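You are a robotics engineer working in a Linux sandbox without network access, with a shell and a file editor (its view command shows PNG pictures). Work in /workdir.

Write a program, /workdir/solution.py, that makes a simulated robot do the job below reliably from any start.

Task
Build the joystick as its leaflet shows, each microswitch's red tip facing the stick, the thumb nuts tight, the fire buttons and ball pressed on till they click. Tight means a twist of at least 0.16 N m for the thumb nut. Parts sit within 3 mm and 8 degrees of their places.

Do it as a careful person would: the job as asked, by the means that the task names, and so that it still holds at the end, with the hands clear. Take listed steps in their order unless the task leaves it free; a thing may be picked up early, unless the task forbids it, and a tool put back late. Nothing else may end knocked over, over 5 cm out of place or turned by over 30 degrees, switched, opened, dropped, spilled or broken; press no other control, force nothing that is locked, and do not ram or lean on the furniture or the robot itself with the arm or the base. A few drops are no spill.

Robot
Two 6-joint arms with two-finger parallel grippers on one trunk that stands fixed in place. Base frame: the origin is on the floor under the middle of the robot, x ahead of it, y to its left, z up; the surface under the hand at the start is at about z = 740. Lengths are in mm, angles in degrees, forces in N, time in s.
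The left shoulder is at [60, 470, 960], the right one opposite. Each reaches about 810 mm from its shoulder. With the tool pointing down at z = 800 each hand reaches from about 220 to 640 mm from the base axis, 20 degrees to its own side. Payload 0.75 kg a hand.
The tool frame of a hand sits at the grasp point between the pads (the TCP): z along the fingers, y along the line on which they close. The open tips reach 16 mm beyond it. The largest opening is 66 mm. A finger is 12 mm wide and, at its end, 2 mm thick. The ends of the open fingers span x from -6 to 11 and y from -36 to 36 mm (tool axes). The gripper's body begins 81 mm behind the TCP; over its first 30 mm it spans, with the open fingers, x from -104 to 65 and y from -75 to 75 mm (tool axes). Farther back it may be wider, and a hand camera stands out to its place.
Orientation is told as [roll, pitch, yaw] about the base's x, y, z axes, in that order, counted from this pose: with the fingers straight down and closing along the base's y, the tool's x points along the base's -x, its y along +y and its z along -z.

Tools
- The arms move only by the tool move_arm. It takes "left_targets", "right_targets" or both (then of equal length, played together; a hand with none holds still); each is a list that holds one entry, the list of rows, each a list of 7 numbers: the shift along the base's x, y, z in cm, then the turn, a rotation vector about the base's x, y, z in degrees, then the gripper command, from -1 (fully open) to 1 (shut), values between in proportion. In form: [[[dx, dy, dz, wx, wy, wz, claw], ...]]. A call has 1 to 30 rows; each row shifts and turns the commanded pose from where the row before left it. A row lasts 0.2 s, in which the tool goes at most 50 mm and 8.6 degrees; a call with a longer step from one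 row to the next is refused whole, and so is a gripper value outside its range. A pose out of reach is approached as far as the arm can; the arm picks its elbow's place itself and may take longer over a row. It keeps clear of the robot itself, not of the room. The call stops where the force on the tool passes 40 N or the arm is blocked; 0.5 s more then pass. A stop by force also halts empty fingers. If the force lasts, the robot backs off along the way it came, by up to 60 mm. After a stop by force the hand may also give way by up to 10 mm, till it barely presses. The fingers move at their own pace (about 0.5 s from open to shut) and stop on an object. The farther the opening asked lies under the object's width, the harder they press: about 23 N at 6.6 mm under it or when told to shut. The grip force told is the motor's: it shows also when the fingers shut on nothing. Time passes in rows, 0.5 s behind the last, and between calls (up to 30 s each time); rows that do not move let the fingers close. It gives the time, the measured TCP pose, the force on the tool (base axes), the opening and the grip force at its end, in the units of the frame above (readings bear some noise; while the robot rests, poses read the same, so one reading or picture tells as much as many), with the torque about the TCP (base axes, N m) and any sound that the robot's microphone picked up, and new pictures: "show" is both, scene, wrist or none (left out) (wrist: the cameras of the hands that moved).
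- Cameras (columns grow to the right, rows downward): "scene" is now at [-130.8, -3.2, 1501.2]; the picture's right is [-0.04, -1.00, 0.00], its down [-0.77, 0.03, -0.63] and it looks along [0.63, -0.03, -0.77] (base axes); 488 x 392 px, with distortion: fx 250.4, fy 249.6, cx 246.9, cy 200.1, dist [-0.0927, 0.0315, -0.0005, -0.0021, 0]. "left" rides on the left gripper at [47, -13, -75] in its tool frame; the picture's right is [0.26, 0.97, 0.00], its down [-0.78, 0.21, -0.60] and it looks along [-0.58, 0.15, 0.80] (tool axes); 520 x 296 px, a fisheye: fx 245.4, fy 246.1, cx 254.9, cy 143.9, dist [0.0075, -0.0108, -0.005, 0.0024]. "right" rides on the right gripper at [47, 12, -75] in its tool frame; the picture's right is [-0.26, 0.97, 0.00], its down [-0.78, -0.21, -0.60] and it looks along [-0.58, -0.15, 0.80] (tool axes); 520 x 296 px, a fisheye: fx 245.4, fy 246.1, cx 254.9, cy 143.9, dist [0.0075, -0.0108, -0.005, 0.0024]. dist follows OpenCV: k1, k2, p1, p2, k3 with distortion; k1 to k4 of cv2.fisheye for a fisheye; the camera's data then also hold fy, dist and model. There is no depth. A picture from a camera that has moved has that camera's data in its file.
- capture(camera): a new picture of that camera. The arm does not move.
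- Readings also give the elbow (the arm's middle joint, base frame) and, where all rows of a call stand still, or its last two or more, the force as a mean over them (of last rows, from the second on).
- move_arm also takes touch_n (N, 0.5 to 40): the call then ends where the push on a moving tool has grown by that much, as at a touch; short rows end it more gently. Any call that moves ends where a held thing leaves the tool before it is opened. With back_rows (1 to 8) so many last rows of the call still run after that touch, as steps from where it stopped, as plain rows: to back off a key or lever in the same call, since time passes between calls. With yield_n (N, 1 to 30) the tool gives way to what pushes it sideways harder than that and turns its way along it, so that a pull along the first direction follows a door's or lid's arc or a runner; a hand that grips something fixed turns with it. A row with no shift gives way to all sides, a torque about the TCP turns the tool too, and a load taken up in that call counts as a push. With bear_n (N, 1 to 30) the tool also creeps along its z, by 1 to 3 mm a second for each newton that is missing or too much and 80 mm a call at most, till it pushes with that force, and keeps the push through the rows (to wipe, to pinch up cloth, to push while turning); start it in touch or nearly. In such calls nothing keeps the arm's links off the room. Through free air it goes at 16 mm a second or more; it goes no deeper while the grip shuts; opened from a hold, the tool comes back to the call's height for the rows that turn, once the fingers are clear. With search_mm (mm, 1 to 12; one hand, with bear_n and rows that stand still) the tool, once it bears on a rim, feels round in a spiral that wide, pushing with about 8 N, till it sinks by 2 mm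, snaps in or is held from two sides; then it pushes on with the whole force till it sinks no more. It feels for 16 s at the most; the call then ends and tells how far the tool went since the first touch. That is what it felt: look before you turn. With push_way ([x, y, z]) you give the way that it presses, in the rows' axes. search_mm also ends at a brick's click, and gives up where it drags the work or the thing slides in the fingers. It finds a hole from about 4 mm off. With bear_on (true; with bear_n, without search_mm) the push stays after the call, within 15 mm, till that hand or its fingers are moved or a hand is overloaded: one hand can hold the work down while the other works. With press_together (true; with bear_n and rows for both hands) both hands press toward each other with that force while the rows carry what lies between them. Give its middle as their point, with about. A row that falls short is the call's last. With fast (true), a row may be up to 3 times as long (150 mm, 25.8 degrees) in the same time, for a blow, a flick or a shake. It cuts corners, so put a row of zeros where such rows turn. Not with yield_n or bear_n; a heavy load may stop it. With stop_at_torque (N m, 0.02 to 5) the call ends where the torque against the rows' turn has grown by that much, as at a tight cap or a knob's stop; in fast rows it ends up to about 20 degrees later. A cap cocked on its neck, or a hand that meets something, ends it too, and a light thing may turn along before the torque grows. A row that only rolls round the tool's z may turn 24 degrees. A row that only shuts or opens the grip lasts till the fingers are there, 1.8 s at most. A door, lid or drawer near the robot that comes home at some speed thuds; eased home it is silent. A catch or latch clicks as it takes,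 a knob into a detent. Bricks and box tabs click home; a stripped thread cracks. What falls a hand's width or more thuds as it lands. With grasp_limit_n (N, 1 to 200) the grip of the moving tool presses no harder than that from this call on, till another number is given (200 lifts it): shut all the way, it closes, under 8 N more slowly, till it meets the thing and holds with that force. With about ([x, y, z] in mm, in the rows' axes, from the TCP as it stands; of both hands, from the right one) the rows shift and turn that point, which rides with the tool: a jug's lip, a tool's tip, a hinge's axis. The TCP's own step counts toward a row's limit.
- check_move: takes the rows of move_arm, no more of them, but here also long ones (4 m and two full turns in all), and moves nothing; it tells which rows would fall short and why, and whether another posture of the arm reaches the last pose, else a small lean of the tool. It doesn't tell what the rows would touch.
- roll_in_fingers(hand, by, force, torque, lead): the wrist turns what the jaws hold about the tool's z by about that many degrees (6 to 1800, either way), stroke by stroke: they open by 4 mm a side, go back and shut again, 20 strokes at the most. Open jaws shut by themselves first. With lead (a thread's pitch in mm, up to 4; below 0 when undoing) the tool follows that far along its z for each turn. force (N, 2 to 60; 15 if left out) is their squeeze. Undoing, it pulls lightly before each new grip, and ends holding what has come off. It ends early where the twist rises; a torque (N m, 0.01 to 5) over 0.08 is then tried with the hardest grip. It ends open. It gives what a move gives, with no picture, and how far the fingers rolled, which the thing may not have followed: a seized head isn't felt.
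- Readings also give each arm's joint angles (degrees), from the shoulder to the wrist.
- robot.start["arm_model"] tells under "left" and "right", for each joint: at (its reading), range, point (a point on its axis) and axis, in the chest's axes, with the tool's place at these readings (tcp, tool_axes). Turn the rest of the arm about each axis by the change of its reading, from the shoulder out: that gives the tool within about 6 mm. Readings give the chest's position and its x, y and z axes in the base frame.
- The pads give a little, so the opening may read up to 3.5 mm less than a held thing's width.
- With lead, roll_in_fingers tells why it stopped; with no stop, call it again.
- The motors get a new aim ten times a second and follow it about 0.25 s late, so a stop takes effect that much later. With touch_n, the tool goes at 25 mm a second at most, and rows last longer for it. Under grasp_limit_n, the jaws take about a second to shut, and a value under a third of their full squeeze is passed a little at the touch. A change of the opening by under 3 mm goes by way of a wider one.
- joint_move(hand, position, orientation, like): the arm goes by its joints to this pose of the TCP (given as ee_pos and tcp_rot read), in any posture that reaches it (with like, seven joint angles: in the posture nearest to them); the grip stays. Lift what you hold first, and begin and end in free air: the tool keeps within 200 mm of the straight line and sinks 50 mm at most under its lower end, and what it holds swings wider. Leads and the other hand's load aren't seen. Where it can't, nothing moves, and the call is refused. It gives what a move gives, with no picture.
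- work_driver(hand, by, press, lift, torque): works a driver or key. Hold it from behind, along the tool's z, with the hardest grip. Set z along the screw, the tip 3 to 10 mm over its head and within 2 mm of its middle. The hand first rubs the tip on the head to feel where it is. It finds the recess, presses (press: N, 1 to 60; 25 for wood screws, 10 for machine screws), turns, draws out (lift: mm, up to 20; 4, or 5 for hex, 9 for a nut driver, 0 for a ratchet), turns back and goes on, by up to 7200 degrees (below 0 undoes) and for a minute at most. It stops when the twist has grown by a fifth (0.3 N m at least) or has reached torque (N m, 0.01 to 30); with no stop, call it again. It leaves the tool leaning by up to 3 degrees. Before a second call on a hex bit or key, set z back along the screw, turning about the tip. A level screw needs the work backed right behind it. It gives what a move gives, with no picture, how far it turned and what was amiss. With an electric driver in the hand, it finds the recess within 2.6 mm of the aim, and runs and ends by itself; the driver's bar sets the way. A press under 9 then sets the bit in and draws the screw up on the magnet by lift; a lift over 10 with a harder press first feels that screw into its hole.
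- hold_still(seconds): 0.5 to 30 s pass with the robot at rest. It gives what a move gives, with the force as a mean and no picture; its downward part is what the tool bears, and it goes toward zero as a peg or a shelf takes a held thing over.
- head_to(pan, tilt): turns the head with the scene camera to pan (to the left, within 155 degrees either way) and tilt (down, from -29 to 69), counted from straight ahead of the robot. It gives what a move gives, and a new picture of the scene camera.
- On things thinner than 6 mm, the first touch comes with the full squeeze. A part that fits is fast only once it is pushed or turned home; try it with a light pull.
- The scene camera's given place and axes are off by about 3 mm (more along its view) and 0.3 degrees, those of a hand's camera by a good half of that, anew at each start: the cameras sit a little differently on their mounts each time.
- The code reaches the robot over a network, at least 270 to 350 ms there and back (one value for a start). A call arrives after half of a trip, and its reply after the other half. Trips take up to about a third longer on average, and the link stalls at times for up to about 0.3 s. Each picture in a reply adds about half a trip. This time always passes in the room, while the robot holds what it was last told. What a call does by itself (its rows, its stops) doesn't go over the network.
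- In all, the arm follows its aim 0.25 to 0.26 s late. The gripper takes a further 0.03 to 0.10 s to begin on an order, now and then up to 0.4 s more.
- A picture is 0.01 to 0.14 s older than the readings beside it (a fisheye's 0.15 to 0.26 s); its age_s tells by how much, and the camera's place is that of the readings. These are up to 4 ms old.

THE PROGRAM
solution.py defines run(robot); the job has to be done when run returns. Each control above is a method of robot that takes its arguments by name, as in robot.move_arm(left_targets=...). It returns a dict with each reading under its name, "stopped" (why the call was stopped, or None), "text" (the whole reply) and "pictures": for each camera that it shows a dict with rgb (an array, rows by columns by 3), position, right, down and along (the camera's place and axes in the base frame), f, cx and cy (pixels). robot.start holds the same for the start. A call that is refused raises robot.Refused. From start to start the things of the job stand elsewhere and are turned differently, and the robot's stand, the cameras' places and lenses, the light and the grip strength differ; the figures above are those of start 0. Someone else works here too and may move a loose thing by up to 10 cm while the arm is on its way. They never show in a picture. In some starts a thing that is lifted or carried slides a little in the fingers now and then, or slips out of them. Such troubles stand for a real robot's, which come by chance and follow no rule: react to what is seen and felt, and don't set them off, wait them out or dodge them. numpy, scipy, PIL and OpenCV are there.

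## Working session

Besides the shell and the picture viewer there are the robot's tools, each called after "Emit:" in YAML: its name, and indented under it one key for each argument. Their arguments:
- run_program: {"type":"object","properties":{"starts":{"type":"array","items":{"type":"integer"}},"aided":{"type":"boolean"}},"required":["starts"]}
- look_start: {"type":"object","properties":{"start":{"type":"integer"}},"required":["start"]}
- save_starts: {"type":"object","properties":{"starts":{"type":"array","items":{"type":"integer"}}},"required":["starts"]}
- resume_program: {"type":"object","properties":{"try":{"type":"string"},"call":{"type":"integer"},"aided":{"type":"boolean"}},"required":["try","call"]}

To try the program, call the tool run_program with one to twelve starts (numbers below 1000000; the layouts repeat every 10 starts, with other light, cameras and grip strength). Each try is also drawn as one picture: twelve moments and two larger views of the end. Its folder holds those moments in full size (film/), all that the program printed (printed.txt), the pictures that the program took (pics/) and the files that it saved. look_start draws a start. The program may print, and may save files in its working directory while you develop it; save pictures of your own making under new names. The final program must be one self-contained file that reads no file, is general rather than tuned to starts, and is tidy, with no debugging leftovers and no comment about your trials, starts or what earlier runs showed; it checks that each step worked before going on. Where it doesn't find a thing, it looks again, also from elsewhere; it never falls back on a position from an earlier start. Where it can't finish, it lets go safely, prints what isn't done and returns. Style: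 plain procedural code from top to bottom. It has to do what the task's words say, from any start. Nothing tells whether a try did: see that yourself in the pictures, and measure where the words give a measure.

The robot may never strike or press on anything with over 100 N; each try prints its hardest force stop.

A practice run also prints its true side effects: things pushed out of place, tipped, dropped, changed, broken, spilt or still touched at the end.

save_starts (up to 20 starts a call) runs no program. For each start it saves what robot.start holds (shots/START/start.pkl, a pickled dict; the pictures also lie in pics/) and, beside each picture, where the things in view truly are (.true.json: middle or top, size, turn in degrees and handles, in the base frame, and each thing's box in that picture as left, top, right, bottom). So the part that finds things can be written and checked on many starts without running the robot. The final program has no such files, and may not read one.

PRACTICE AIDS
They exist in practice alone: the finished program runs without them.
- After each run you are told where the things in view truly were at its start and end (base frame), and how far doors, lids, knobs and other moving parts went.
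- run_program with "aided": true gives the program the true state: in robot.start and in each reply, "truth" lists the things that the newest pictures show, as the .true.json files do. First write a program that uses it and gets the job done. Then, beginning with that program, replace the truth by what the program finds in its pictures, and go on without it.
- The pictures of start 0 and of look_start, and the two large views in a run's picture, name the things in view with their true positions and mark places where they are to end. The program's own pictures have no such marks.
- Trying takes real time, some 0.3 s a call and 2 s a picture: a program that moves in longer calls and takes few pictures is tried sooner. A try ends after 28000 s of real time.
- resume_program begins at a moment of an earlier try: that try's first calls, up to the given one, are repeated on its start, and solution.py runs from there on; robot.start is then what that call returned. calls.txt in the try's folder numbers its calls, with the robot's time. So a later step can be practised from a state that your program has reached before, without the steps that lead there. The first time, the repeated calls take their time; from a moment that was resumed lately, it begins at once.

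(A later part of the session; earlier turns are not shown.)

```bash
cd /workdir && cat src/a_pose.py src/c_edge.py src/d_things.py
```

```text
"""Builds the joystick of the leaflet. Lengths are in mm, angles in degrees, poses 4 x 4 in the base frame."""
import itertools

import cv2
import numpy as np
from scipy.optimize import least_squares
from scipy.spatial.transform import Rotation

TABLE = 740.0
HANDS = ("left", "right")
OTHER = dict(left="right", right="left")
UP = np.array([0.0, 0.0, 1.0])


class Trouble(Exception):
    """A step did not work."""


# ------------------------------------------------------------------------------------------ poses

def frame(shift=(0, 0, 0), turn=(0, 0, 0)):
    """The pose of a shift and a rotation vector."""
    T = np.eye(4)
    T[:3, :3] = cv2.Rodrigues(np.radians(np.array(turn, float)))[0]
    T[:3, 3] = shift
    return T


def flat(x, y, z=0.0, yaw=0.0):
    return frame((x, y, z), (0, 0, yaw))


def inv(T):
    out = np.eye(4)
    out[:3, :3] = T[:3, :3].T
    out[:3, 3] = -T[:3, :3].T @ T[:3, 3]
    return out


def apply(T, points):
    return np.asarray(points, float) @ T[:3, :3].T + T[:3, 3]


def turn_of(T):
    return Rotation.from_matrix(T[:3, :3]).as_rotvec(degrees=True)


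def six(T):
    return np.r_[T[:3, 3], turn_of(T)]


def yaw_of(T):
    return np.degrees(np.arctan2(T[1, 0], T[0, 0]))


def tilt_of(T):
    return np.degrees(np.arccos(np.clip(T[2, 2], -1, 1)))


def has_fallen(T):
    return tilt_of(T) > 60


def raised(T, height):
    return flat(0, 0, height) @ T


def wrap(angle):
    return (angle + 180) % 360 - 180


def norm(v):
    return float(np.linalg.norm(v))


def unit(v):
    return v / (np.linalg.norm(v, axis=-1, keepdims=True) + 1e-12)


# ------------------------------------------------------------------------- cameras and edge fitting

TABLE_COLOUR = (135, 155, 168)
BLACK, DARK, GREY, CREAM = (52, 50, 52), (15, 15, 15), (85, 82, 83), (205, 195, 175)
STEEL, SHINY, PLATE, BRASS = (170, 170, 170), (141, 140, 139), (125, 122, 128), (150, 140, 90)
RED, ORANGE, YELLOW, WOOD, BLUE = (200, 50, 45), (225, 110, 45), (220, 180, 35), (175, 135, 80), (50, 90, 160)


def project(pic, points):
    """Pixels of points in the base frame."""
    x, y, z = np.moveaxis(apply(inv(pic["pose"]), points), -1, 0)
    k = pic["dist"]
    if pic["model"] == "fisheye":
        r = np.hypot(x, y) + 1e-9
        t = np.minimum(np.arctan2(r, z), 1.5)
        s = t * (1 + k[0] * t**2 + k[1] * t**4 + k[2] * t**6 + k[3] * t**8) / r
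        u, v = s * x, s * y
    else:
        x, y = x / np.maximum(z, 1), y / np.maximum(z, 1)
        r2 = x * x + y * y
        s = 1 + k[0] * r2 + k[1] * r2**2 + k[4] * r2**3
        u = s * x + 2 * k[2] * x * y + k[3] * (r2 + 2 * x * x)
        v = s * y + k[2] * (r2 + 2 * y * y) + 2 * k[3] * x * y
    return np.stack([pic["f"] * u + pic["cx"], pic["fy"] * v + pic["cy"]], -1)


def rays(pic, pixels):
    """Directions, in the base frame, of the rays through pixels."""
    K = np.array([[pic["f"], 0, pic["cx"]], [0, pic["fy"], pic["cy"]], [0, 0, 1]])
    undistort = cv2.fisheye.undistortPoints if pic["model"] == "fisheye" else cv2.undistortPoints
    plane = undistort(np.array(pixels, float).reshape(-1, 1, 2), K, np.array(pic["dist"], float)).reshape(-1, 2)
    return unit(np.c_[plane, np.ones(len(plane))]) @ pic["pose"][:3, :3].T


def sample(image, pixels):
    pixels = pixels.astype(np.float32)
    return cv2.remap(image, pixels[..., 0], pixels[..., 1], cv2.INTER_LINEAR)


def block(x, y, half_x, half_y, z0, z1, colour, hole=None, corner=0.5, weight=1.0):
    return dict(form="block", at=np.array([x, y]), half=np.array([half_x, half_y]), z=(z0, z1),
                colour=colour, hole=hole, corner=corner, weight=weight)


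def rod(x, y, radius, z0, z1, colour, hole=None, weight=1.0):
    return dict(form="rod", at=np.array([x, y]), half=radius, z=(z0, z1), colour=colour, hole=hole, weight=weight)


def globe(radius, top, colour):
    return dict(rod(0, 0, radius, 0, top, colour), form="globe", middle=np.array([0, 0, top - radius]))


def crossing(offset, way, radius):
    """Where rays enter and leave a circle or a sphere about the origin."""
    a, b = (way * way).sum(1) + 1e-12, way @ offset
    disc = b * b - a * (offset @ offset - radius * radius)
    root = np.sqrt(np.maximum(disc, 0))
    return np.where(disc > 0, (-b - root) / a, np.inf), np.where(disc > 0, (-b + root) / a, -np.inf)


def side_span(solid, half, eye, way):
    """Where rays enter and leave a solid, its top and bottom left aside."""
    if solid["form"] == "globe":
        return crossing(eye - solid["middle"], way, half)
    offset = eye[:2] - solid["at"]
    if solid["form"] == "rod":
        return crossing(offset, way[:, :2], half)
    t0, t1 = (-np.array(half) - offset) / way[:, :2], (np.array(half) - offset) / way[:, :2]
    return np.minimum(t0, t1).max(1), np.maximum(t0, t1).min(1)


def cast(pic, bodies, pixels):
    """Range and rough colour that a list of (solids, pose) would show at pixels."""
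    ways = rays(pic, pixels)
    depth, colour = np.full(len(ways), np.inf), np.tile(np.array(TABLE_COLOUR, float), (len(ways), 1))
    for solids, T in bodies:
        eye, way = apply(inv(T), pic["pose"][:3, 3]), ways @ T[:3, :3] + 1e-12
        for s in solids:
            za, zb = (s["z"][0] - eye[2]) / way[:, 2], (s["z"][1] - eye[2]) / way[:, 2]
            face = np.minimum(za, zb)
            t0, t1 = side_span(s, s["half"], eye, way)
            t0, t1 = np.maximum(t0, face), np.minimum(t1, np.maximum(za, zb))
            if s["hole"] is not None:
                h0, h1 = side_span(s, s["hole"], eye, way)
                t0 = np.where((h0 < t0) & (t0 < h1), h1, t0)
            hit = (t0 < t1) & (t0 > 0) & (t0 < depth)
            depth[hit] = t0[hit]
            shade = 0.8 if s["form"] == "globe" else 1.0 if has_fallen(T) and s["colour"] == ORANGE else 0.5
            colour[hit] = np.where(t0[hit] == face[hit], 1.0, shade)[:, None] * s["colour"]
    return depth, colour


def segment(a, b, step):
    a, b = np.array(a, float), np.array(b, float)
    count = max(1, int(norm(b - a) / step))
    return a + (b - a) * ((np.arange(count) + 0.5) / count)[:, None], np.tile(unit(b - a), (count, 1))


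def circle(middle, radius, step, u=(1, 0, 0), v=(0, 1, 0)):
    a = np.linspace(0, 2 * np.pi, max(8, int(6.3 * radius / step)), endpoint=False)[:, None]
    return middle + radius * (np.cos(a) * u + np.sin(a) * v), np.cos(a) * v - np.sin(a) * u


def edges_of(solid, eye, step):
    """Runs of points and directions along the edges of a solid, as seen from eye."""
    (x, y), (z0, z1), size = solid["at"], solid["z"], solid["half"]
    if solid["form"] == "globe":
        to_eye = eye - solid["middle"]
        part, u = (size / norm(to_eye)) ** 2, unit(np.cross(to_eye, (1, 0.3, 0)))
        return [circle(solid["middle"] + part * to_eye, size * np.sqrt(1 - part), step, u, unit(np.cross(to_eye, u)))]
    runs = []
    for half in [size] if solid["hole"] is None else [size, solid["hole"]]:
        for z in (z1, z0) if z1 - z0 > 1.5 else (z1,):
            if solid["form"] == "rod":
                runs.append(circle((x, y, z), half, step))
                continue
            (hx, hy), c = half, solid["corner"]
            for k in (-1, 1):
                runs.append(segment((x - hx + c, y + k * hy, z), (x + hx - c, y + k * hy, z), step))
                runs.append(segment((x + k * hx, y - hy + c, z), (x + k * hx, y + hy - c, z), step))
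    if solid["form"] == "rod":
        dx, dy = eye[:2] - (x, y)
        angles = np.arctan2(dy, dx) + np.arccos(min(1.0, size / (np.hypot(dx, dy) + 1e-9))) * np.array([-1, 1])
        sides = size * np.c_[np.cos(angles), np.sin(angles)]
    else:
        sides = size * np.array([(1, 1), (1, -1), (-1, 1), (-1, -1)]) if solid["corner"] < 1 else []
    if z1 - z0 >= 3:
        runs += [segment((x + dx, y + dy, z0 + 0.7), (x + dx, y + dy, z1 - 0.7), step) for dx, dy in sides]
    return runs


def normals(pic, points, ways):
    return unit(project(pic, points + 0.1 * ways) - project(pic, points))[:, ::-1] * (1, -1)


def visible_edges(pic, solids, T, others, step):
    """Edge points that a picture should show, with their weight, normal and expected change of colour."""
    eye = pic["pose"][:3, 3]
    runs = [(p, d, np.full(len(p), s["weight"])) for s in solids if s["weight"] for p, d in edges_of(s, apply(inv(T), eye), step)]
    points, ways, weight = (np.concatenate(column) for column in zip(*runs))
    keep = sample(pic["free"], project(pic, apply(T, points))[None])[0] == 255
    if keep.sum() < 8:
        return None
    points, ways, weight, X = points[keep], ways[keep], weight[keep], apply(T, points[keep])
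    uv, across = project(pic, X), normals(pic, X, ways @ T[:3, :3].T)
    depth, colour = cast(pic, [(solids, T), *others], np.vstack([uv + k * across for k in (-0.2, 0.2, -1.6, 1.6)]))
    depth, colour = depth.reshape(4, -1), colour.reshape(4, -1, 3)
    change, away = colour[1] - colour[0], np.linalg.norm(X - eye, axis=1)
    contrast = np.linalg.norm(change, axis=1)
    grazing = (ways[:, 2] != 0) * 3.0
    seen = (np.abs(depth[:2] - away).min(0) < 0.012 * away + grazing) & (contrast > 25)
    crowded = np.linalg.norm(colour[3] - colour[2] - change, axis=1) > 0.35 * contrast
    shiny = (colour[:2] == SHINY).all(2).any(0) & (colour[:2].mean(2).min(0) > 75)
    shiny |= np.isclose(unit(colour[:2]) @ unit(np.array(BRASS)), 1).any(0)
    if seen.sum() < 8:
        return None
    return points[seen], (weight * np.where(crowded, 0.25, 1.0))[seen], across[seen], unit(change[seen]), shiny[seen]


def contrasts(steps, change, shiny):
    """How well steps of colour match the expected change; on shiny metal any step does."""
    return np.where(shiny[:, None], np.linalg.norm(steps, axis=2), np.einsum("nsc,nc->ns", steps, change))


def find_edges(pic, uv, across, change, shiny, reach):
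    """How far along its normal each expected edge truly lies (pixels), and how strong it is."""
    s = np.arange(-reach - 1, reach + 1.01, 0.5)
    profile = sample(pic["smooth"], uv[:, None] + across[:, None] * s[None, :, None])
    slope = contrasts(profile[:, 2:] - profile[:, :-2], change, shiny)
    peak = (slope[:, 1:-1] >= slope[:, :-2]) & (slope[:, 1:-1] >= slope[:, 2:])
    score = peak * np.sqrt(np.maximum(slope[:, 1:-1], 0)) * np.exp(-0.5 * (s[2:-2] / (0.8 * reach)) ** 2)
    i, n = score.argmax(1) + 1, np.arange(len(uv))
    a, b, c = slope[n, i - 1], slope[n, i], slope[n, i + 1]
    return s[i + 1] + 0.25 * np.clip((a - c) / np.minimum(a - 2 * b + c, -1e-6), -1, 1), np.where(score.max(1) > 0, b, 0)


def fit(pic, solids, guess, doubt, reaches=(8, 5, 3, 2, 2), others=(), pivot=(0, 0, 0)):
    """Refine a pose by the edges in a picture. Doubt is how far the guess may be off, in its own axes about the pivot.

    Gives the pose, the share of the expected edges that were found, and the information that they carry."""
    T, hinge = guess, frame(pivot)
    step = max(1.0, max(np.max(s["half"]) for s in solids) / 40)
    for reach in reaches:
        edges = visible_edges(pic, solids, T, others, step)
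        if edges is None:
            return guess, 0.0, np.zeros((6, 6))
        points, weight, across, change, shiny = edges
        uv = project(pic, apply(T, points))
        shift, strength = find_edges(pic, uv, across, change, shiny, reach)
        nudged = [apply(T @ hinge @ frame(e[:3], e[3:]), points - pivot) for e in 0.05 * np.eye(6)]
        J = ((project(pic, np.array(nudged)) - uv) * across).sum(2).T / 0.05
        off, stiff, x = six(inv(guess @ hinge) @ T @ hinge), np.diag(1 / np.square(doubt)), np.zeros(6)
        trust = weight * np.clip((strength - 3) / 12, 0, 1) / max(0.6, 0.2 * reach) ** 2
        for scale in np.geomspace(reach, max(0.6, 0.18 * reach), 6):
            weighted = J.T * trust / (1 + ((shift - J @ x) / scale) ** 2) ** 2
            x = np.linalg.solve(weighted @ J + stiff, weighted @ shift - stiff @ off)
        T = T @ hinge @ frame(x[:3], x[3:]) @ inv(hinge)
    return T, (weight * (strength > 5) * (np.abs(shift - J @ x) < 0.9)).sum() / weight.sum(), weighted @ J


# ---------------------------------------------------------------------------- the joystick's parts

STICK = -18.0   # the stick's place along the case, whose x axis points to the buttons' end
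GATE_HEIGHT = 18.0   # the gate plate lies this high on the rest, which is described in the plate's frame
SHAFT_ON_REST = flat(0, 40, -10)


def case_solids():
    solids = [block(0, 0, 92, 55, 3, 40, BLACK, hole=(89.1, 52.1), corner=7), block(0, 0, 87, 50, 7.5, 8.5, SHINY, corner=3),
              block(0, 0, 89.2, 52.2, 4, 5, (26, 25, 26), weight=0), rod(STICK, 0, 13.25, 8.5, 13.2, CREAM, hole=10.6)]
    for quarter in range(4):
        (x, y, _), *pins = apply(flat(STICK, 0, 0, 90 * quarter), [(21.15, 6, 0), (15.5, -5, 0), (25.5, 17, 0)])
        solids.append(block(x, y, *np.roll((7.25, 14), quarter), 8.5, 20.1, CREAM))
        solids += [rod(x, y, 1.1, 20.1, 25.5, STEEL, weight=0.5) for x, y, _ in pins]
    for end in (-1, 1):
        solids += [rod(STICK + 46 * end, 0, 4.35, 8.5, 31, CREAM), rod(STICK + 46 * end, 0, 2.1, 31, 38.8, STEEL, weight=0.5),
                   rod(79 * end, 0, 5.1, 8.5, 40, BLACK), rod(79 * end, 0, 2.5, 40, 51.2, STEEL, weight=0.5)]
    return solids


SOLIDS = dict(
    case=case_solids(),
    bush=[rod(0, 0, 10, 1, 11.5, BLUE, hole=4.55)],
    switch=[block(0, 0, 8.05, 14.05, 0, 10.05, GREY, corner=1.2), rod(-5, -11, 1.45, 9.1, 10.12, DARK), rod(5, 11, 1.45, 9.1, 10.12, DARK),
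            block(-5.2, -6, 1.8, 1.8, 9.1, 10.12, RED), block(-9, -6, 1, 2.2, 3, 7, RED),
            block(-3.5, 18, 0.8, 4, 4.7, 5.3, BRASS, weight=0.3), block(3.5, 18, 0.8, 4, 4.7, 5.3, BRASS, weight=0.3)],
    shaft=[rod(0, 0, 4.1, 0, 11, SHINY, weight=0.3), rod(0, 0, 9, 11, 18, CREAM), rod(0, 0, 4.1, 18, 68, SHINY), rod(0, 0, 3.2, 68, 80, SHINY)],
    gate=[block(0, 0, 54.6, 15.2, 0, 6, YELLOW, hole=(6.6, 6.6), corner=3), rod(-46, 0, 2.75, 5, 6.02, DARK), rod(46, 0, 2.75, 5, 6.02, DARK)],
    rest=[block(0, 20, 62, 40, -18, -10, WOOD), rod(0, 40, 9, -10, 0.5, WOOD, weight=0),
          block(-35, 0, 4, 17, -10, 0, WOOD, weight=0), block(35, 0, 4, 17, -10, 0, WOOD, weight=0)],
    cover=[block(18, 0, 92.2, 55.1, 0, 4.3, PLATE, corner=7), rod(0, 0, 21.8, 4.3, 14, BLACK, hole=8.85),
           rod(-61, 0, 3.3, 3, 4.32, DARK, weight=0.3), rod(97, 0, 3.3, 3, 4.32, DARK, weight=0.3),
           rod(62, -27, 17, 3, 4.32, BLACK, hole=12.2), rod(62, 27, 17, 3, 4.32, BLACK, hole=12.2)],
    nut=[rod(0, 0, 7, 0, 4.2, BRASS, weight=0), rod(0, 0, 11.7, 4.2, 14.9, BRASS, hole=2.8)],
    button=[rod(0, 0, 11.4, 0, 17.5, ORANGE), rod(0, 0, 14.6, 17.5, 21.7, ORANGE), rod(0, 0, 10.55, 21.7, 28.8, ORANGE)],
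    washer=[rod(0, 0, 18, 0, 2.5, CREAM, hole=4.95), rod(0, 0, 8.7, 2.5, 11.7, CREAM, hole=4.95)],
    ball=[globe(16.9, 32, RED)],
)
ROUND = ("bush", "shaft", "nut", "button", "washer", "ball")

# The leaflet's steps. Turns are those that a part may have on its seat. Heights count from the seat: the part comes
# in at clear, meets what guides it at entry, is in below home, and is lowered to release. The fingers then open by gap.
ANY_TURN = range(0, 360, 15)
STEPS = {kind: dict(zip(("seats", "turns", "clear", "entry", "home", "release", "gap"), step)) for kind, step in dict(
    bush=([flat(STICK, 0, 8.5, 29)], range(0, 360, 90), 22, 4.7, 3.3, 0.8, 12),
    switch=([flat(STICK, 0, 0, 90 * k) @ flat(20.5, 6, 20.1) for k in range(4)], (0,), 20, 5.2, 2.0, 0, 3.2),
    shaft=([flat(STICK, 0, 9)], ANY_TURN, 30, 11.5, 3.0, 0, 14),
    gate=([flat(STICK, 0, 31)], (0, 180), 66, 7.8, 3.2, 1.5, 8),
    cover=([flat(STICK, 0, 40)], (0,), 57, 11.2, 3.0, 0, 14),
    nut=([flat(-79, 0, 44), flat(79, 0, 44)], ANY_TURN, 22, 7.2, 6.3, 5, 18),
    button=([flat(44, -27, 26.5), flat(44, 27, 26.5)], ANY_TURN, 30, 17.5, 7, 0, 16),
    washer=([flat(STICK, 0, 54)], ANY_TURN, 47, 35, 4.0, 0, 16),
    ball=([flat(STICK, 0, 77)], ANY_TURN, 24, 12, 10, 0, 18),
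).items()}


def moved(solids, T):
    """Solids as seen from a frame in which they stand at T, a pose turned by quarters."""
    out = [dict(s, at=apply(T, (*s["at"], 0))[:2], z=tuple(np.add(s["z"], T[2, 3]))) for s in solids]
    for s in out:
        if s["form"] == "block" and abs(T[0, 0]) < 0.5:
            s["half"] = s["half"][::-1]
        if s["form"] == "globe":
            s["middle"] = apply(T, s["middle"])
    return out


def hull_points(solids):
    """Points all over the outside of solids."""
    points = []
    for s in solids:
        for z in np.linspace(*s["z"], 7 if s["form"] == "globe" else 2 + int(np.ptp(s["z"]) / 20)):
            if s["form"] == "block":
                points += [(*(s["at"] + s["half"] * (u, v)), z) for u in np.linspace(-1, 1, 2 + int(s["half"][0] / 8))
                           for v in np.linspace(-1, 1, 2 + int(s["half"][1] / 8))]
            else:
                radius = s["half"] if s["form"] == "rod" else np.sqrt(max(1, s["half"] ** 2 - (z - s["middle"][2]) ** 2))
                points += list(circle((*s["at"], z), radius, 5)[0])
    return np.array(points)


HULL = {kind: hull_points(solids) for kind, solids in SOLIDS.items()}


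def distance(solids, points):
    """Roughly how far points lie outside of solids."""
    x, y, z = np.moveaxis(points, -1, 0)
    nearest = np.full(x.shape, np.inf)
    for s in solids:
        dx, dy = np.abs(x - s["at"][0]), np.abs(y - s["at"][1])
        if s["form"] == "block":
            side = np.maximum(dx - s["half"][0], dy - s["half"][1])
            hole = -np.inf if s["hole"] is None else np.minimum(s["hole"][0] - dx, s["hole"][1] - dy)
        else:
            side = np.hypot(dx, dy) - s["half"]
            hole = -np.inf if s["hole"] is None else s["hole"] - s["half"] - side
        nearest = np.minimum(nearest, np.maximum(np.maximum(side, hole), np.maximum(s["z"][0] - z, z - s["z"][1])))
    return nearest
```

```bash
cd /workdir && cat src/e_sight.py src/f_room.py
```

```text
# --------------------------------------------------------------------------------- finding things

# A finger's outline in the tool frame, y counted from its inner face: back edge, tip, far edge.
FINGER_EDGES = [((14.5, 15.5, -15.5), (8.6, 3.1, 13.9)), ((7.6, 0, 15.85), (0.8, -0.1, 15.65)), ((-2.2, 0.15, 13.4), (-19.3, 4.9, -34.4))]


def finger_points(width, side):
    """Points on the outside of a finger's blade, of its knuckle and of its root."""
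    blade = [(x, y, 16 - d) for d in (0, 4, 9, 16, 25, 35, 45, 55, 68)
             for x, y in ((9.5 + 0.2 * d, 0), (8.1 + 0.2 * d, 2 + 0.43 * d), (-1.1 - 0.27 * d, 0), (-1.1 - 0.3 * d, 2 + 0.3 * d))]
    knuckle = [(x, y, z) for x, z in ((17, -36), (25, -41), (28.5, -50), (27, -60), (10, -60)) for y in (1, 14, 28)]
    root = [(x, y, z) for x, z in ((27, -56), (28, -75), (5, -75), (-20, -60)) for y in (0, 14, 33)]
    return [(np.array(piece, float) + (0, width / 2, 0)) * (1, side, 1) for piece in (blade, knuckle, root)]


def develop(camera):
    """The newest picture of a camera, with its true pose and a mask of what the fingers leave free."""
    pic = dict(now["reply"]["pictures"][camera])
    u, _, v = np.linalg.svd(np.array([pic["right"], pic["down"], pic["along"]], float).T)
    pic["pose"] = frame(pic["position"])
    pic["pose"][:3, :3] = u @ v
    pic["smooth"] = cv2.GaussianBlur(pic["rgb"].astype(np.float32), (0, 0), 0.6)
    free = np.full(pic["rgb"].shape[:2], 255, np.uint8)
    if camera in HANDS:
        mount = arms[camera].setdefault("mount", inv(read_pose(camera)) @ pic["pose"])
        pic["pose"], pic["width"], pic["joints"] = tool(camera) @ mount, opening(camera), read_joints(camera)
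        rows, columns = np.indices(free.shape)
        free[np.hypot(columns - pic["cx"], rows - pic["cy"]) > 250] = 0
        for piece in finger_points(pic["width"], -1) + finger_points(pic["width"], 1):
            cv2.fillConvexPoly(free, cv2.convexHull(project(pic, apply(tool(camera), piece)).round().astype(np.int32)), 0)
    pic["free"] = cv2.erode(free, np.ones((5, 5), np.uint8), borderValue=0)
    return pic


def snap(hand):
    """Let the hand come to rest and take a picture with its camera."""
    call("move_arm", **{hand + "_targets": [[[0, 0, 0, 0, 0, 0, arms[hand]["claw"]]]]}, show="wrist")
    return develop(hand)


def fit_mount(hand, pics):
    """Correct the camera's place on the hand by where the fingers' edges show."""
    points, ways = (np.concatenate(column) for column in zip(*[segment(a, b, 2.0) for a, b in FINGER_EDGES]))
    shift = np.zeros(3)
    for reach in (14, 10, 6, 3, 2, 2):
        rows = []
        for pic in pics:
            T = pic["pose"] @ inv(arms[hand]["mount"])
            for side in (-1, 1):
                X = apply(T, (points + (0, pic["width"] / 2, 0)) * (1, side, 1) - shift)
                uv, across = project(pic, X), normals(pic, X, ways * (-side, -1, -side) @ T[:3, :3].T)
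                off, strength = find_edges(pic, uv, across, np.full(X.shape, 0.577), np.zeros(len(X), bool), reach)
                J = np.array([((project(pic, X - 0.05 * axis) - uv) * across).sum(1) / 0.05 for axis in T[:3, :3].T]).T
                rows.append(np.c_[J, off][(strength > 25) & (uv[:, 1] < 290)])
        rows = np.vstack(rows)
        shift += least_squares(lambda x: np.r_[rows[:, :3] @ x - rows[:, 3], 0.3 * (shift + x)], np.zeros(3),
                               loss="cauchy", f_scale=max(0.5, reach / 5)).x
    arms[hand]["mount"] = frame(shift) @ arms[hand]["mount"]


def top_view(pic, corner, size, cell):
    """A picture laid flat on the table, with masks of what differs from the bare table in brightness, redness or blueness."""
    X, Y = np.indices(np.round(np.array(size) / cell).astype(int)) * cell + np.reshape(corner, (2, 1, 1))
    uv = project(pic, np.stack([X, Y, np.full(X.shape, TABLE + 6)], -1))
    seen = sample(pic["free"], uv) == 255
    if seen.sum() < 100:
        raise Trouble("the place is out of sight")
    r, g, b = np.moveaxis(np.log(sample(pic["smooth"], uv) + 10), -1, 0)
    tone = np.stack([(r + g + b) / 3, r - g, b - g], -1)
    tone -= np.median(tone[seen & (b - r >= np.percentile((b - r)[seen], 60))], 0)
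    box = (int(60 / cell) | 1,) * 2
    for limit in (0.3, 0.2):
        bare = (seen & (np.hypot(tone[..., 1], tone[..., 2]) < 0.045) & (np.abs(tone[..., 0]) < limit)).astype(np.float32)
        tone -= cv2.blur(cv2.blur(tone * bare[..., None], box), box) / (cv2.blur(cv2.blur(bare, box), box)[..., None] + 0.02)
    light, red, blue = np.moveaxis(cv2.GaussianBlur(tone, (0, 0), 1.2 / cell), -1, 0)
    odd = np.hypot(np.hypot(red, blue) / 0.065, light / np.where(light > 0, 0.2, 0.5))
    masks = dict(any=odd > 1, plain=odd > 1.7, dark=(light < -0.45) & (np.hypot(red, blue) < 0.25),
                 vivid=np.hypot(red, blue) > 0.22, yellow=blue + red < -0.5)
    return dict(corner=np.array(corner), cell=cell, seen=seen, tone=tone, masks={name: m & seen for name, m in masks.items()})


def blobs_in(view, hidden=np.False_):
    """The patches of a top view, each with its place, direction and looks."""
    blobs = []
    for mask in (mask & ~hidden for mask in view["masks"].values()):
        contours, nesting = cv2.findContours(mask.astype(np.uint8), cv2.RETR_CCOMP, cv2.CHAIN_APPROX_NONE)
        for i, contour in enumerate(contours):
            if nesting[0, i, 3] >= 0 or not 100 < cv2.contourArea(contour) * view["cell"] ** 2 < 50000:
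                continue
            tone = view["tone"][cv2.drawContours(np.zeros(mask.shape, np.uint8), [contour], 0, 1, -1) > 0]
            strength = np.linalg.norm(tone * (0.5, 1, 1), axis=1)
            at, sides, angle = cv2.minAreaRect((contour[:, 0, ::-1] * view["cell"] + view["corner"]).astype(np.float32))
            looks = np.r_[np.log(np.sort(sides)[::-1] + view["cell"]), np.median(tone[strength >= np.median(strength)], 0)]
            blobs.append(dict(at=np.array(at), yaw=angle + 90 * (sides[1] > sides[0]), looks=looks))
    return blobs


# Length, width, brightness, redness and blueness of each thing in a top view (of the cover: its boss), and how much they vary.
LOOKS = dict(
    case=((198, 124, -0.9, 0.08, -0.04), (0.07, 0.1, 0.25, 0.08, 0.08)),
    cover=((51, 44, -0.95, 0.1, -0.05), (0.14, 0.11, 0.3, 0.06, 0.06)),
    gate=((110, 34, -0.15, 0.28, -1.15), (0.12, 0.3, 0.4, 0.15, 0.25)),
    bush=((28, 24, -0.62, -0.24, 0.33), (0.25, 0.25, 0.3, 0.1, 0.11)),
    switch=((35, 22, -0.58, 0.08, -0.02), (0.15, 0.18, 0.18, 0.05, 0.05)),
    nut=((34, 29, -0.2, 0.16, -0.31), (0.2, 0.15, 0.3, 0.06, 0.09)),
    button=((52, 38, -0.35, 0.62, -0.5), (0.25, 0.2, 0.3, 0.13, 0.16)),
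    washer=((39, 38, 0.13, 0.12, -0.11), (0.11, 0.11, 0.13, 0.05, 0.06)),
    ball=((50, 43, -0.62, 1.15, -0.07), (0.2, 0.15, 0.25, 0.25, 0.12)),
)


def unlikeness(kind, blob):
    usual, spread = LOOKS[kind]
    return float(np.square((blob["looks"] - np.r_[np.log(usual[:2]), usual[2:]]) / spread).sum())


def slide(pic, solids, guess, radius, others):
    """Shift a guess sideways to where its edges match the picture best. Gives the match and the pose."""
    size = max(np.max(s["half"]) for s in solids)
    edges = visible_edges(pic, solids, guess, others, max(1.5, size / 16))
    if edges is None:
        return -1.0, guess
    points, weight, across, change, shiny = edges
    middle, eye = apply(guess, points.mean(0)), pic["pose"][:3, 3]
    reach = radius * pic["f"] / norm(middle - eye)
    shifts = np.mgrid[-reach:reach:1.5, -reach:reach:1.5].reshape(2, -1).T
    shifts = shifts[np.linalg.norm(shifts, axis=1) < reach]
    uv = project(pic, apply(guess, points))[:, None] + shifts
    soft = cv2.GaussianBlur(pic["smooth"], (0, 0), 0.8 if size < 30 else 1.4)
    slope = contrasts(sample(soft, uv + across[:, None]) - sample(soft, uv - across[:, None]), change, shiny)
    votes = np.tanh(slope / np.where(shiny[:, None], 50, 25)) * (sample(pic["free"], uv) == 255)
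    match = weight @ votes / (weight.sum() + 10) - 0.08 * (np.linalg.norm(shifts, axis=1) / reach) ** 2
    way = rays(pic, project(pic, middle) + shifts[match.argmax()])[0]
    return match.max(), frame(eye + way * (middle[2] - eye[2]) / way[2] - middle) @ guess


def locate(pic, solids, guesses, radius, doubt, others=()):
    """Like fit, for a thing that lies within a radius of one of several guesses."""
    ranked = sorted((slide(pic, solids, T, radius, others) for T in guesses), key=lambda found: -found[0])
    return max((fit(pic, solids, T, doubt, (7, 5, 3, 2, 2), others) for _, T in ranked[:3]), key=lambda found: found[1])


# ------------------------------------------------------------------------- the table and moving over it

AREA = ((215.0, -620.0), (520.0, 1240.0))   # corner and size of the part of the table that is searched
KEEP_OUT = [block(40, 0, 145, 700, TABLE, 828, DARK), block(840, 0, 100, 900, TABLE, 1100, DARK)]   # the robot's stand, the leaflets
LOW_THINGS, TALL_THINGS = 34.0, 90.0
known = {}       # poses of the case and of the parts rest
built = []       # kinds and seats of the parts that are in the case
sightings = []   # views of the large things, for calibrating the joints


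def is_built(kind):
    return any(kind == other for other, _ in built)


def assembly():
    """The solids of the case and of what is built into it, as far as they can show."""
    solids = SOLIDS["case"] + [s for kind, seat in built for s in moved(SOLIDS[kind], seat)]
    return [s for s in solids if s["z"][1] > 39 or not is_built("cover")]


def bodies(without=None):
    """Solids and poses of everything whose place is known."""
    things = []
    if "case" in known and without != "case":
        things += [("case", known["case"])] + [(kind, known["case"] @ seat) for kind, seat in built]
    if "rest" in known:
        on_rest = [("gate", known["rest"]), ("shaft", known["rest"] @ SHAFT_ON_REST)]
        things += [("rest", known["rest"])] + [(kind, T) for kind, T in on_rest if kind != without and not now[kind + " taken"]]
    return [(SOLIDS[kind], T) for kind, T in things]


def silhouette(pic, view, points):
    """The cells of a top view that a thing with these outer points covers."""
    eye = pic["pose"][:3, 3]
    shadow = eye[:2] + (points[:, :2] - eye[:2]) * (TABLE + 6 - eye[2]) / (points[:, 2:] - eye[2])
    outline = cv2.convexHull(((shadow - view["corner"]) / view["cell"])[:, ::-1].round().astype(np.int32))
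    return cv2.fillConvexPoly(np.zeros(view["seen"].shape, np.uint8), outline, 1)


def map_room():
    now["room"] = np.minimum(cv2.distanceTransform((~now["clutter"]).astype(np.uint8), cv2.DIST_L2, 5), 500) * now["view"]["cell"]


def covered(points, margin):
    """The cells of the head camera's map that lie within a margin of a thing."""
    size = 2 * int(margin / now["view"]["cell"]) + 1
    return cv2.dilate(silhouette(now["scene"], now["view"], points), np.ones((size, size), np.uint8)) > 0


def explain(points):
    """Take a thing off the map of the clutter, with the slivers that it leaves there."""
    near = covered(points, 10)
    count, patches = cv2.connectedComponents(now["clutter"].astype(np.uint8))
    inside, whole = (np.bincount(cells, minlength=count) for cells in (patches[near], patches.ravel()))
    now["clutter"] &= ~(near | (inside > 0.6 * whole)[patches] & covered(points, 24))
    map_room()


def trim_map(pic, T):
    """Take off the map what a picture from above shows to be bare table about a pose: the head camera cannot see behind things."""
    view = top_view(pic, *AREA, now["view"]["cell"])
    unsure = cv2.dilate((view["masks"]["any"] | ~view["seen"]).astype(np.uint8), np.ones((5, 5), np.uint8)) > 0
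    now["clutter"] &= unsure | ~covered(T[None, :3, 3], 90)
    map_room()


def room_at(points, without=None):
    """How far points are from everything but the table top."""
    view = now["view"]
    cells = np.clip(((points[..., :2] - view["corner"]) / view["cell"]).round().astype(int), 0, np.array(view["seen"].shape) - 1)
    top = TABLE + (LOW_THINGS if len(known) == 2 else TALL_THINGS)
    room = np.minimum(np.maximum(now["room"][cells[..., 0], cells[..., 1]], points[..., 2] - top), distance(KEEP_OUT, points))
    for solids, T in bodies(without):
        near = (np.abs(points - T[:3, 3]) < 150).all(-1)
        room[near] = np.minimum(room[near], distance(solids, apply(inv(T), points[near])))
    return room


def hand_points(width):
    """Points all over a hand whose fingers are that far apart: first those of the blades, then those of the bulky rest."""
    blade = [(x, y, TIP[2] - d) for d in (0, 2, 4, 7, 10, 14, 19, 25, 32, 39, 46)
             for x in np.linspace(-1.1 - 0.3 * d, 9 + 0.2 * d, 5 if d < 20 else 4) for y in (0, 2 + 0.43 * d)]
    blades = np.vstack([(np.array(blade) + (0, width / 2, 0)) * (1, side, 1) for side in (-1, 1)])
    rail = [(x, y, z) for x, z in ((-36, -81), (0, -78), (34, -81), (34, -115), (-36, -115)) for y in np.linspace(-77, 77, 9)]
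    cameras = [(x, y, z) for x, z in ((40, -62), (53, -69), (66, -81), (66, -111), (-60, -98), (-82, -98), (-108, -98), (-118, -140))
               for y in (-30, -10, 10, 30)]
    return blades, np.vstack([*finger_points(width, -1)[1:], *finger_points(width, 1)[1:], rail, cameras])


def spread(poses, points):
    return np.einsum("...ij,nj->...ni", poses[..., :3, :3], points) + poses[..., None, :3, 3]


def posture_cost(hand, q):
    """What speaks against a posture: a stretched elbow, a straight wrist, a joint near its limit."""
    spare = slack(hand, q)
    cost = (np.maximum(45 - q[..., 2], 0) / 12) ** 2 + (np.maximum(30 - q[..., 4], 0) / 9) ** 2 + (np.maximum(4.5 - spare[..., 1], 0) / 2) ** 2
    cost += np.maximum(np.abs(q[..., 3]) - 60, 0) / 40 + np.maximum(np.abs(q[..., 5]) - 150, 0) / 15
    return np.where((spare > (4, 0.3, 4, 4, 4, 3)).all(-1), cost, np.inf)


def pose_costs(hand, poses, width, wanted, least, without=None, extra=0.0):
    """The cost of each tool pose, by posture and by the room that the fingers have; the bulky parts need more."""
    cost = posture_cost(hand, solve(hand, poses)) + extra
    cost[cost > np.sort(cost, axis=None)[:700][-1]] = np.inf
    usable = np.isfinite(cost)
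    blades, bulk = (spread(poses[usable], points) for points in hand_points(width))
    room = room_at(blades, without).min(-1, initial=np.inf)
    bulk_room = np.minimum(room_at(bulk, without), bulk[..., 2] - TABLE).min(-1, initial=np.inf)
    cost[usable] += np.where((room < least) | (bulk_room < 3), np.inf,
                             3 * np.maximum((wanted - room) / (wanted - least), 0) ** 2 + (np.maximum(14 - bulk_room, 0) / 6) ** 2)
    return cost


def lifted(hand, q, height):
    """Joint angles for the same pose higher up, and nearer to the shoulder if need be."""
    T = raised(forward(hand, q), height)
    for _ in range(40):
        if solve(hand, T)[2] > min(q[2], 35) - 3:
            break
        T[:2, 3] += 3 * unit(arms[hand]["shoulder"] - T[:3, 3])[:2]
    return solve(hand, T)


def route(hand, goal, margin):
    """Joint angles that lead to a goal, rising over what is in the way."""
    start, held = joints(hand), arms[hand]["held"]
    points = np.vstack([*hand_points(opening(hand)), *([apply(held["pose"], HULL[held["kind"]])] if held else [])])
    lowest = [spread(forward(hand, q), points)[:, 2].min() for q in (start, goal)]
    for level in np.arange(TABLE + 45, TABLE + 260, 15):
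        ups = [[lifted(hand, q, h) for h in np.linspace(0, max(level - low, 0), 2 + int(max(level - low, 0) / 30))]
               for q, low in zip((start, goal), lowest)]
        X = spread(forward(hand, np.linspace(ups[0][-1], ups[1][-1], 30)), points)
        if np.minimum(room_at(X, held and held["kind"]), X[..., 2] - TABLE - 15).min() > margin:
            break
    return ups[0][1:] + ups[1][::-1]


def travel(hand, goal, margin=18.0):
    """Go to true joint angles. An arm that is stopped tries once more, higher and slower."""
    if not (step_to(hand, route(hand, goal, margin), pace=0.6 if arms[hand]["held"] else 1.0)
            or step_to(hand, route(hand, goal, margin + 15), pace=0.25)):
        raise Trouble(f"the {hand} arm was stopped on its way")


def parking(hand):
    return solve(hand, flat(270, 490 * arms[hand]["side"], 930) @ FINGERS_DOWN)


def park(hand):
    if np.abs(joints(hand) - parking(hand)).max() > 9:
        travel(hand, parking(hand))


def read_table():
    """Map the table by the newest picture of the head camera. What is not where it was is no longer known."""
    now["scene"] = develop("scene")
    now["view"] = view = top_view(now["scene"], *AREA, 2.0)
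    now["clutter"] = view["masks"]["any"].copy()
    for kind, T in list(known.items()):
        if now["clutter"][covered(apply(T, HULL[kind]), 0)].mean() < 0.65:
            now[kind + " was"] = known.pop(kind)
    outlines = [apply(T, hull_points(solids)) for solids, T in bodies() + [(KEEP_OUT[:1], np.eye(4))]]
    now["blobs"] = blobs_in(view) + blobs_in(view, np.any([covered(points, 6) for points in outlines], 0))
    for points in outlines:
        explain(points)


def survey():
    """Take both hands out of the view and map the table."""
    for hand in HANDS:
        park(hand)
    call("capture", camera="scene")
    read_table()


def look_at(hand, point, far=1.0, heading=None):
    """Put the hand's camera where it sees a point steeply from above, between the fingers, and take a picture."""
    out = unit((np.array(point) - arms[hand]["shoulder"]) * (1, 1, 0))
    poses = np.array([frame(point, lean * np.cross(out, UP)) @ flat(0, 0, 0, yaw) @ FINGERS_DOWN @ frame(-far * np.array(spot))
                      for lean in (0, 12, 24, 36) for yaw in range(0, 360, 15) for spot in ((-35, 0, 95), (-85, 0, 100))])
    sight = unit(point - (poses @ arms[hand]["mount"])[:, :3, 3])
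    cost = pose_costs(hand, poses, 66, 45, 20) + (np.degrees(np.arccos(-sight[:, 2])) / 25) ** 2
    cost += np.abs(solve(hand, poses) - joints(hand)).max(1) / 120
    if heading is not None:
        cost += np.abs(wrap(np.degrees(np.arctan2(-poses[:, 1, 0], -poses[:, 0, 0])) - heading)) / 10
    if not np.isfinite(cost.min()):
        raise Trouble("a place cannot be looked at")
    arms[hand]["claw"] = arms[hand]["claw"] if arms[hand]["held"] else -1.0
    travel(hand, solve(hand, poses[cost.argmin()]))
    return snap(hand)


def calibrate():
    """Find the joints' offsets that make all sightings of a thing agree, with the thing level at its height."""
    marks = list(dict.fromkeys(s["mark"] for s in sightings))

    def seen_at(s, offsets):
        return forward(s["hand"], s["joints"] + offsets[HANDS.index(s["hand"])]) @ arms[s["hand"]]["mount"] @ s["seen"]

    def misfit(x):
        offsets, places = x[:12].reshape(2, 6), x[12:].reshape(-1, 3)
        rows = [x[:12] / np.tile([1.5, 2, 2, 2, 2, 4], 2)]
        for s in sightings:
            px, py, yaw = places[marks.index(s["mark"])]
            rows.append(s["weights"] @ six(inv(seen_at(s, offsets)) @ flat(px, py, s["height"], yaw)))
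        return np.concatenate(rows)

    offsets = [arms[hand]["offset"] for hand in HANDS]
    first = [seen_at(next(s for s in sightings if s["mark"] == mark), offsets) for mark in marks]
    x = least_squares(misfit, np.concatenate(offsets + [(*T[:2, 3], yaw_of(T)) for T in first]), loss="soft_l1", f_scale=2, max_nfev=30).x
    for hand, offset in zip(HANDS, x[:12].reshape(2, 6)):
        arms[hand]["offset"] = offset
    return seen_at(sightings[-1], x[:12].reshape(2, 6))


def add_sighting(hand, pic, T, information, mark, height=TABLE):
    """Calibrate with one more view of a thing, and give its pose as it then appears."""
    scatter = np.linalg.inv(information / 9 + 1e-3 * np.eye(6)) + np.diag(np.square([0.7, 0.7, 0.7, 0.15, 0.15, 0.15]))
    sightings.append(dict(hand=hand, joints=pic["joints"], seen=inv(pic["pose"]) @ T, mark=mark, height=height,
                          weights=np.linalg.cholesky(np.linalg.inv(scatter)).T))
    return calibrate()
```

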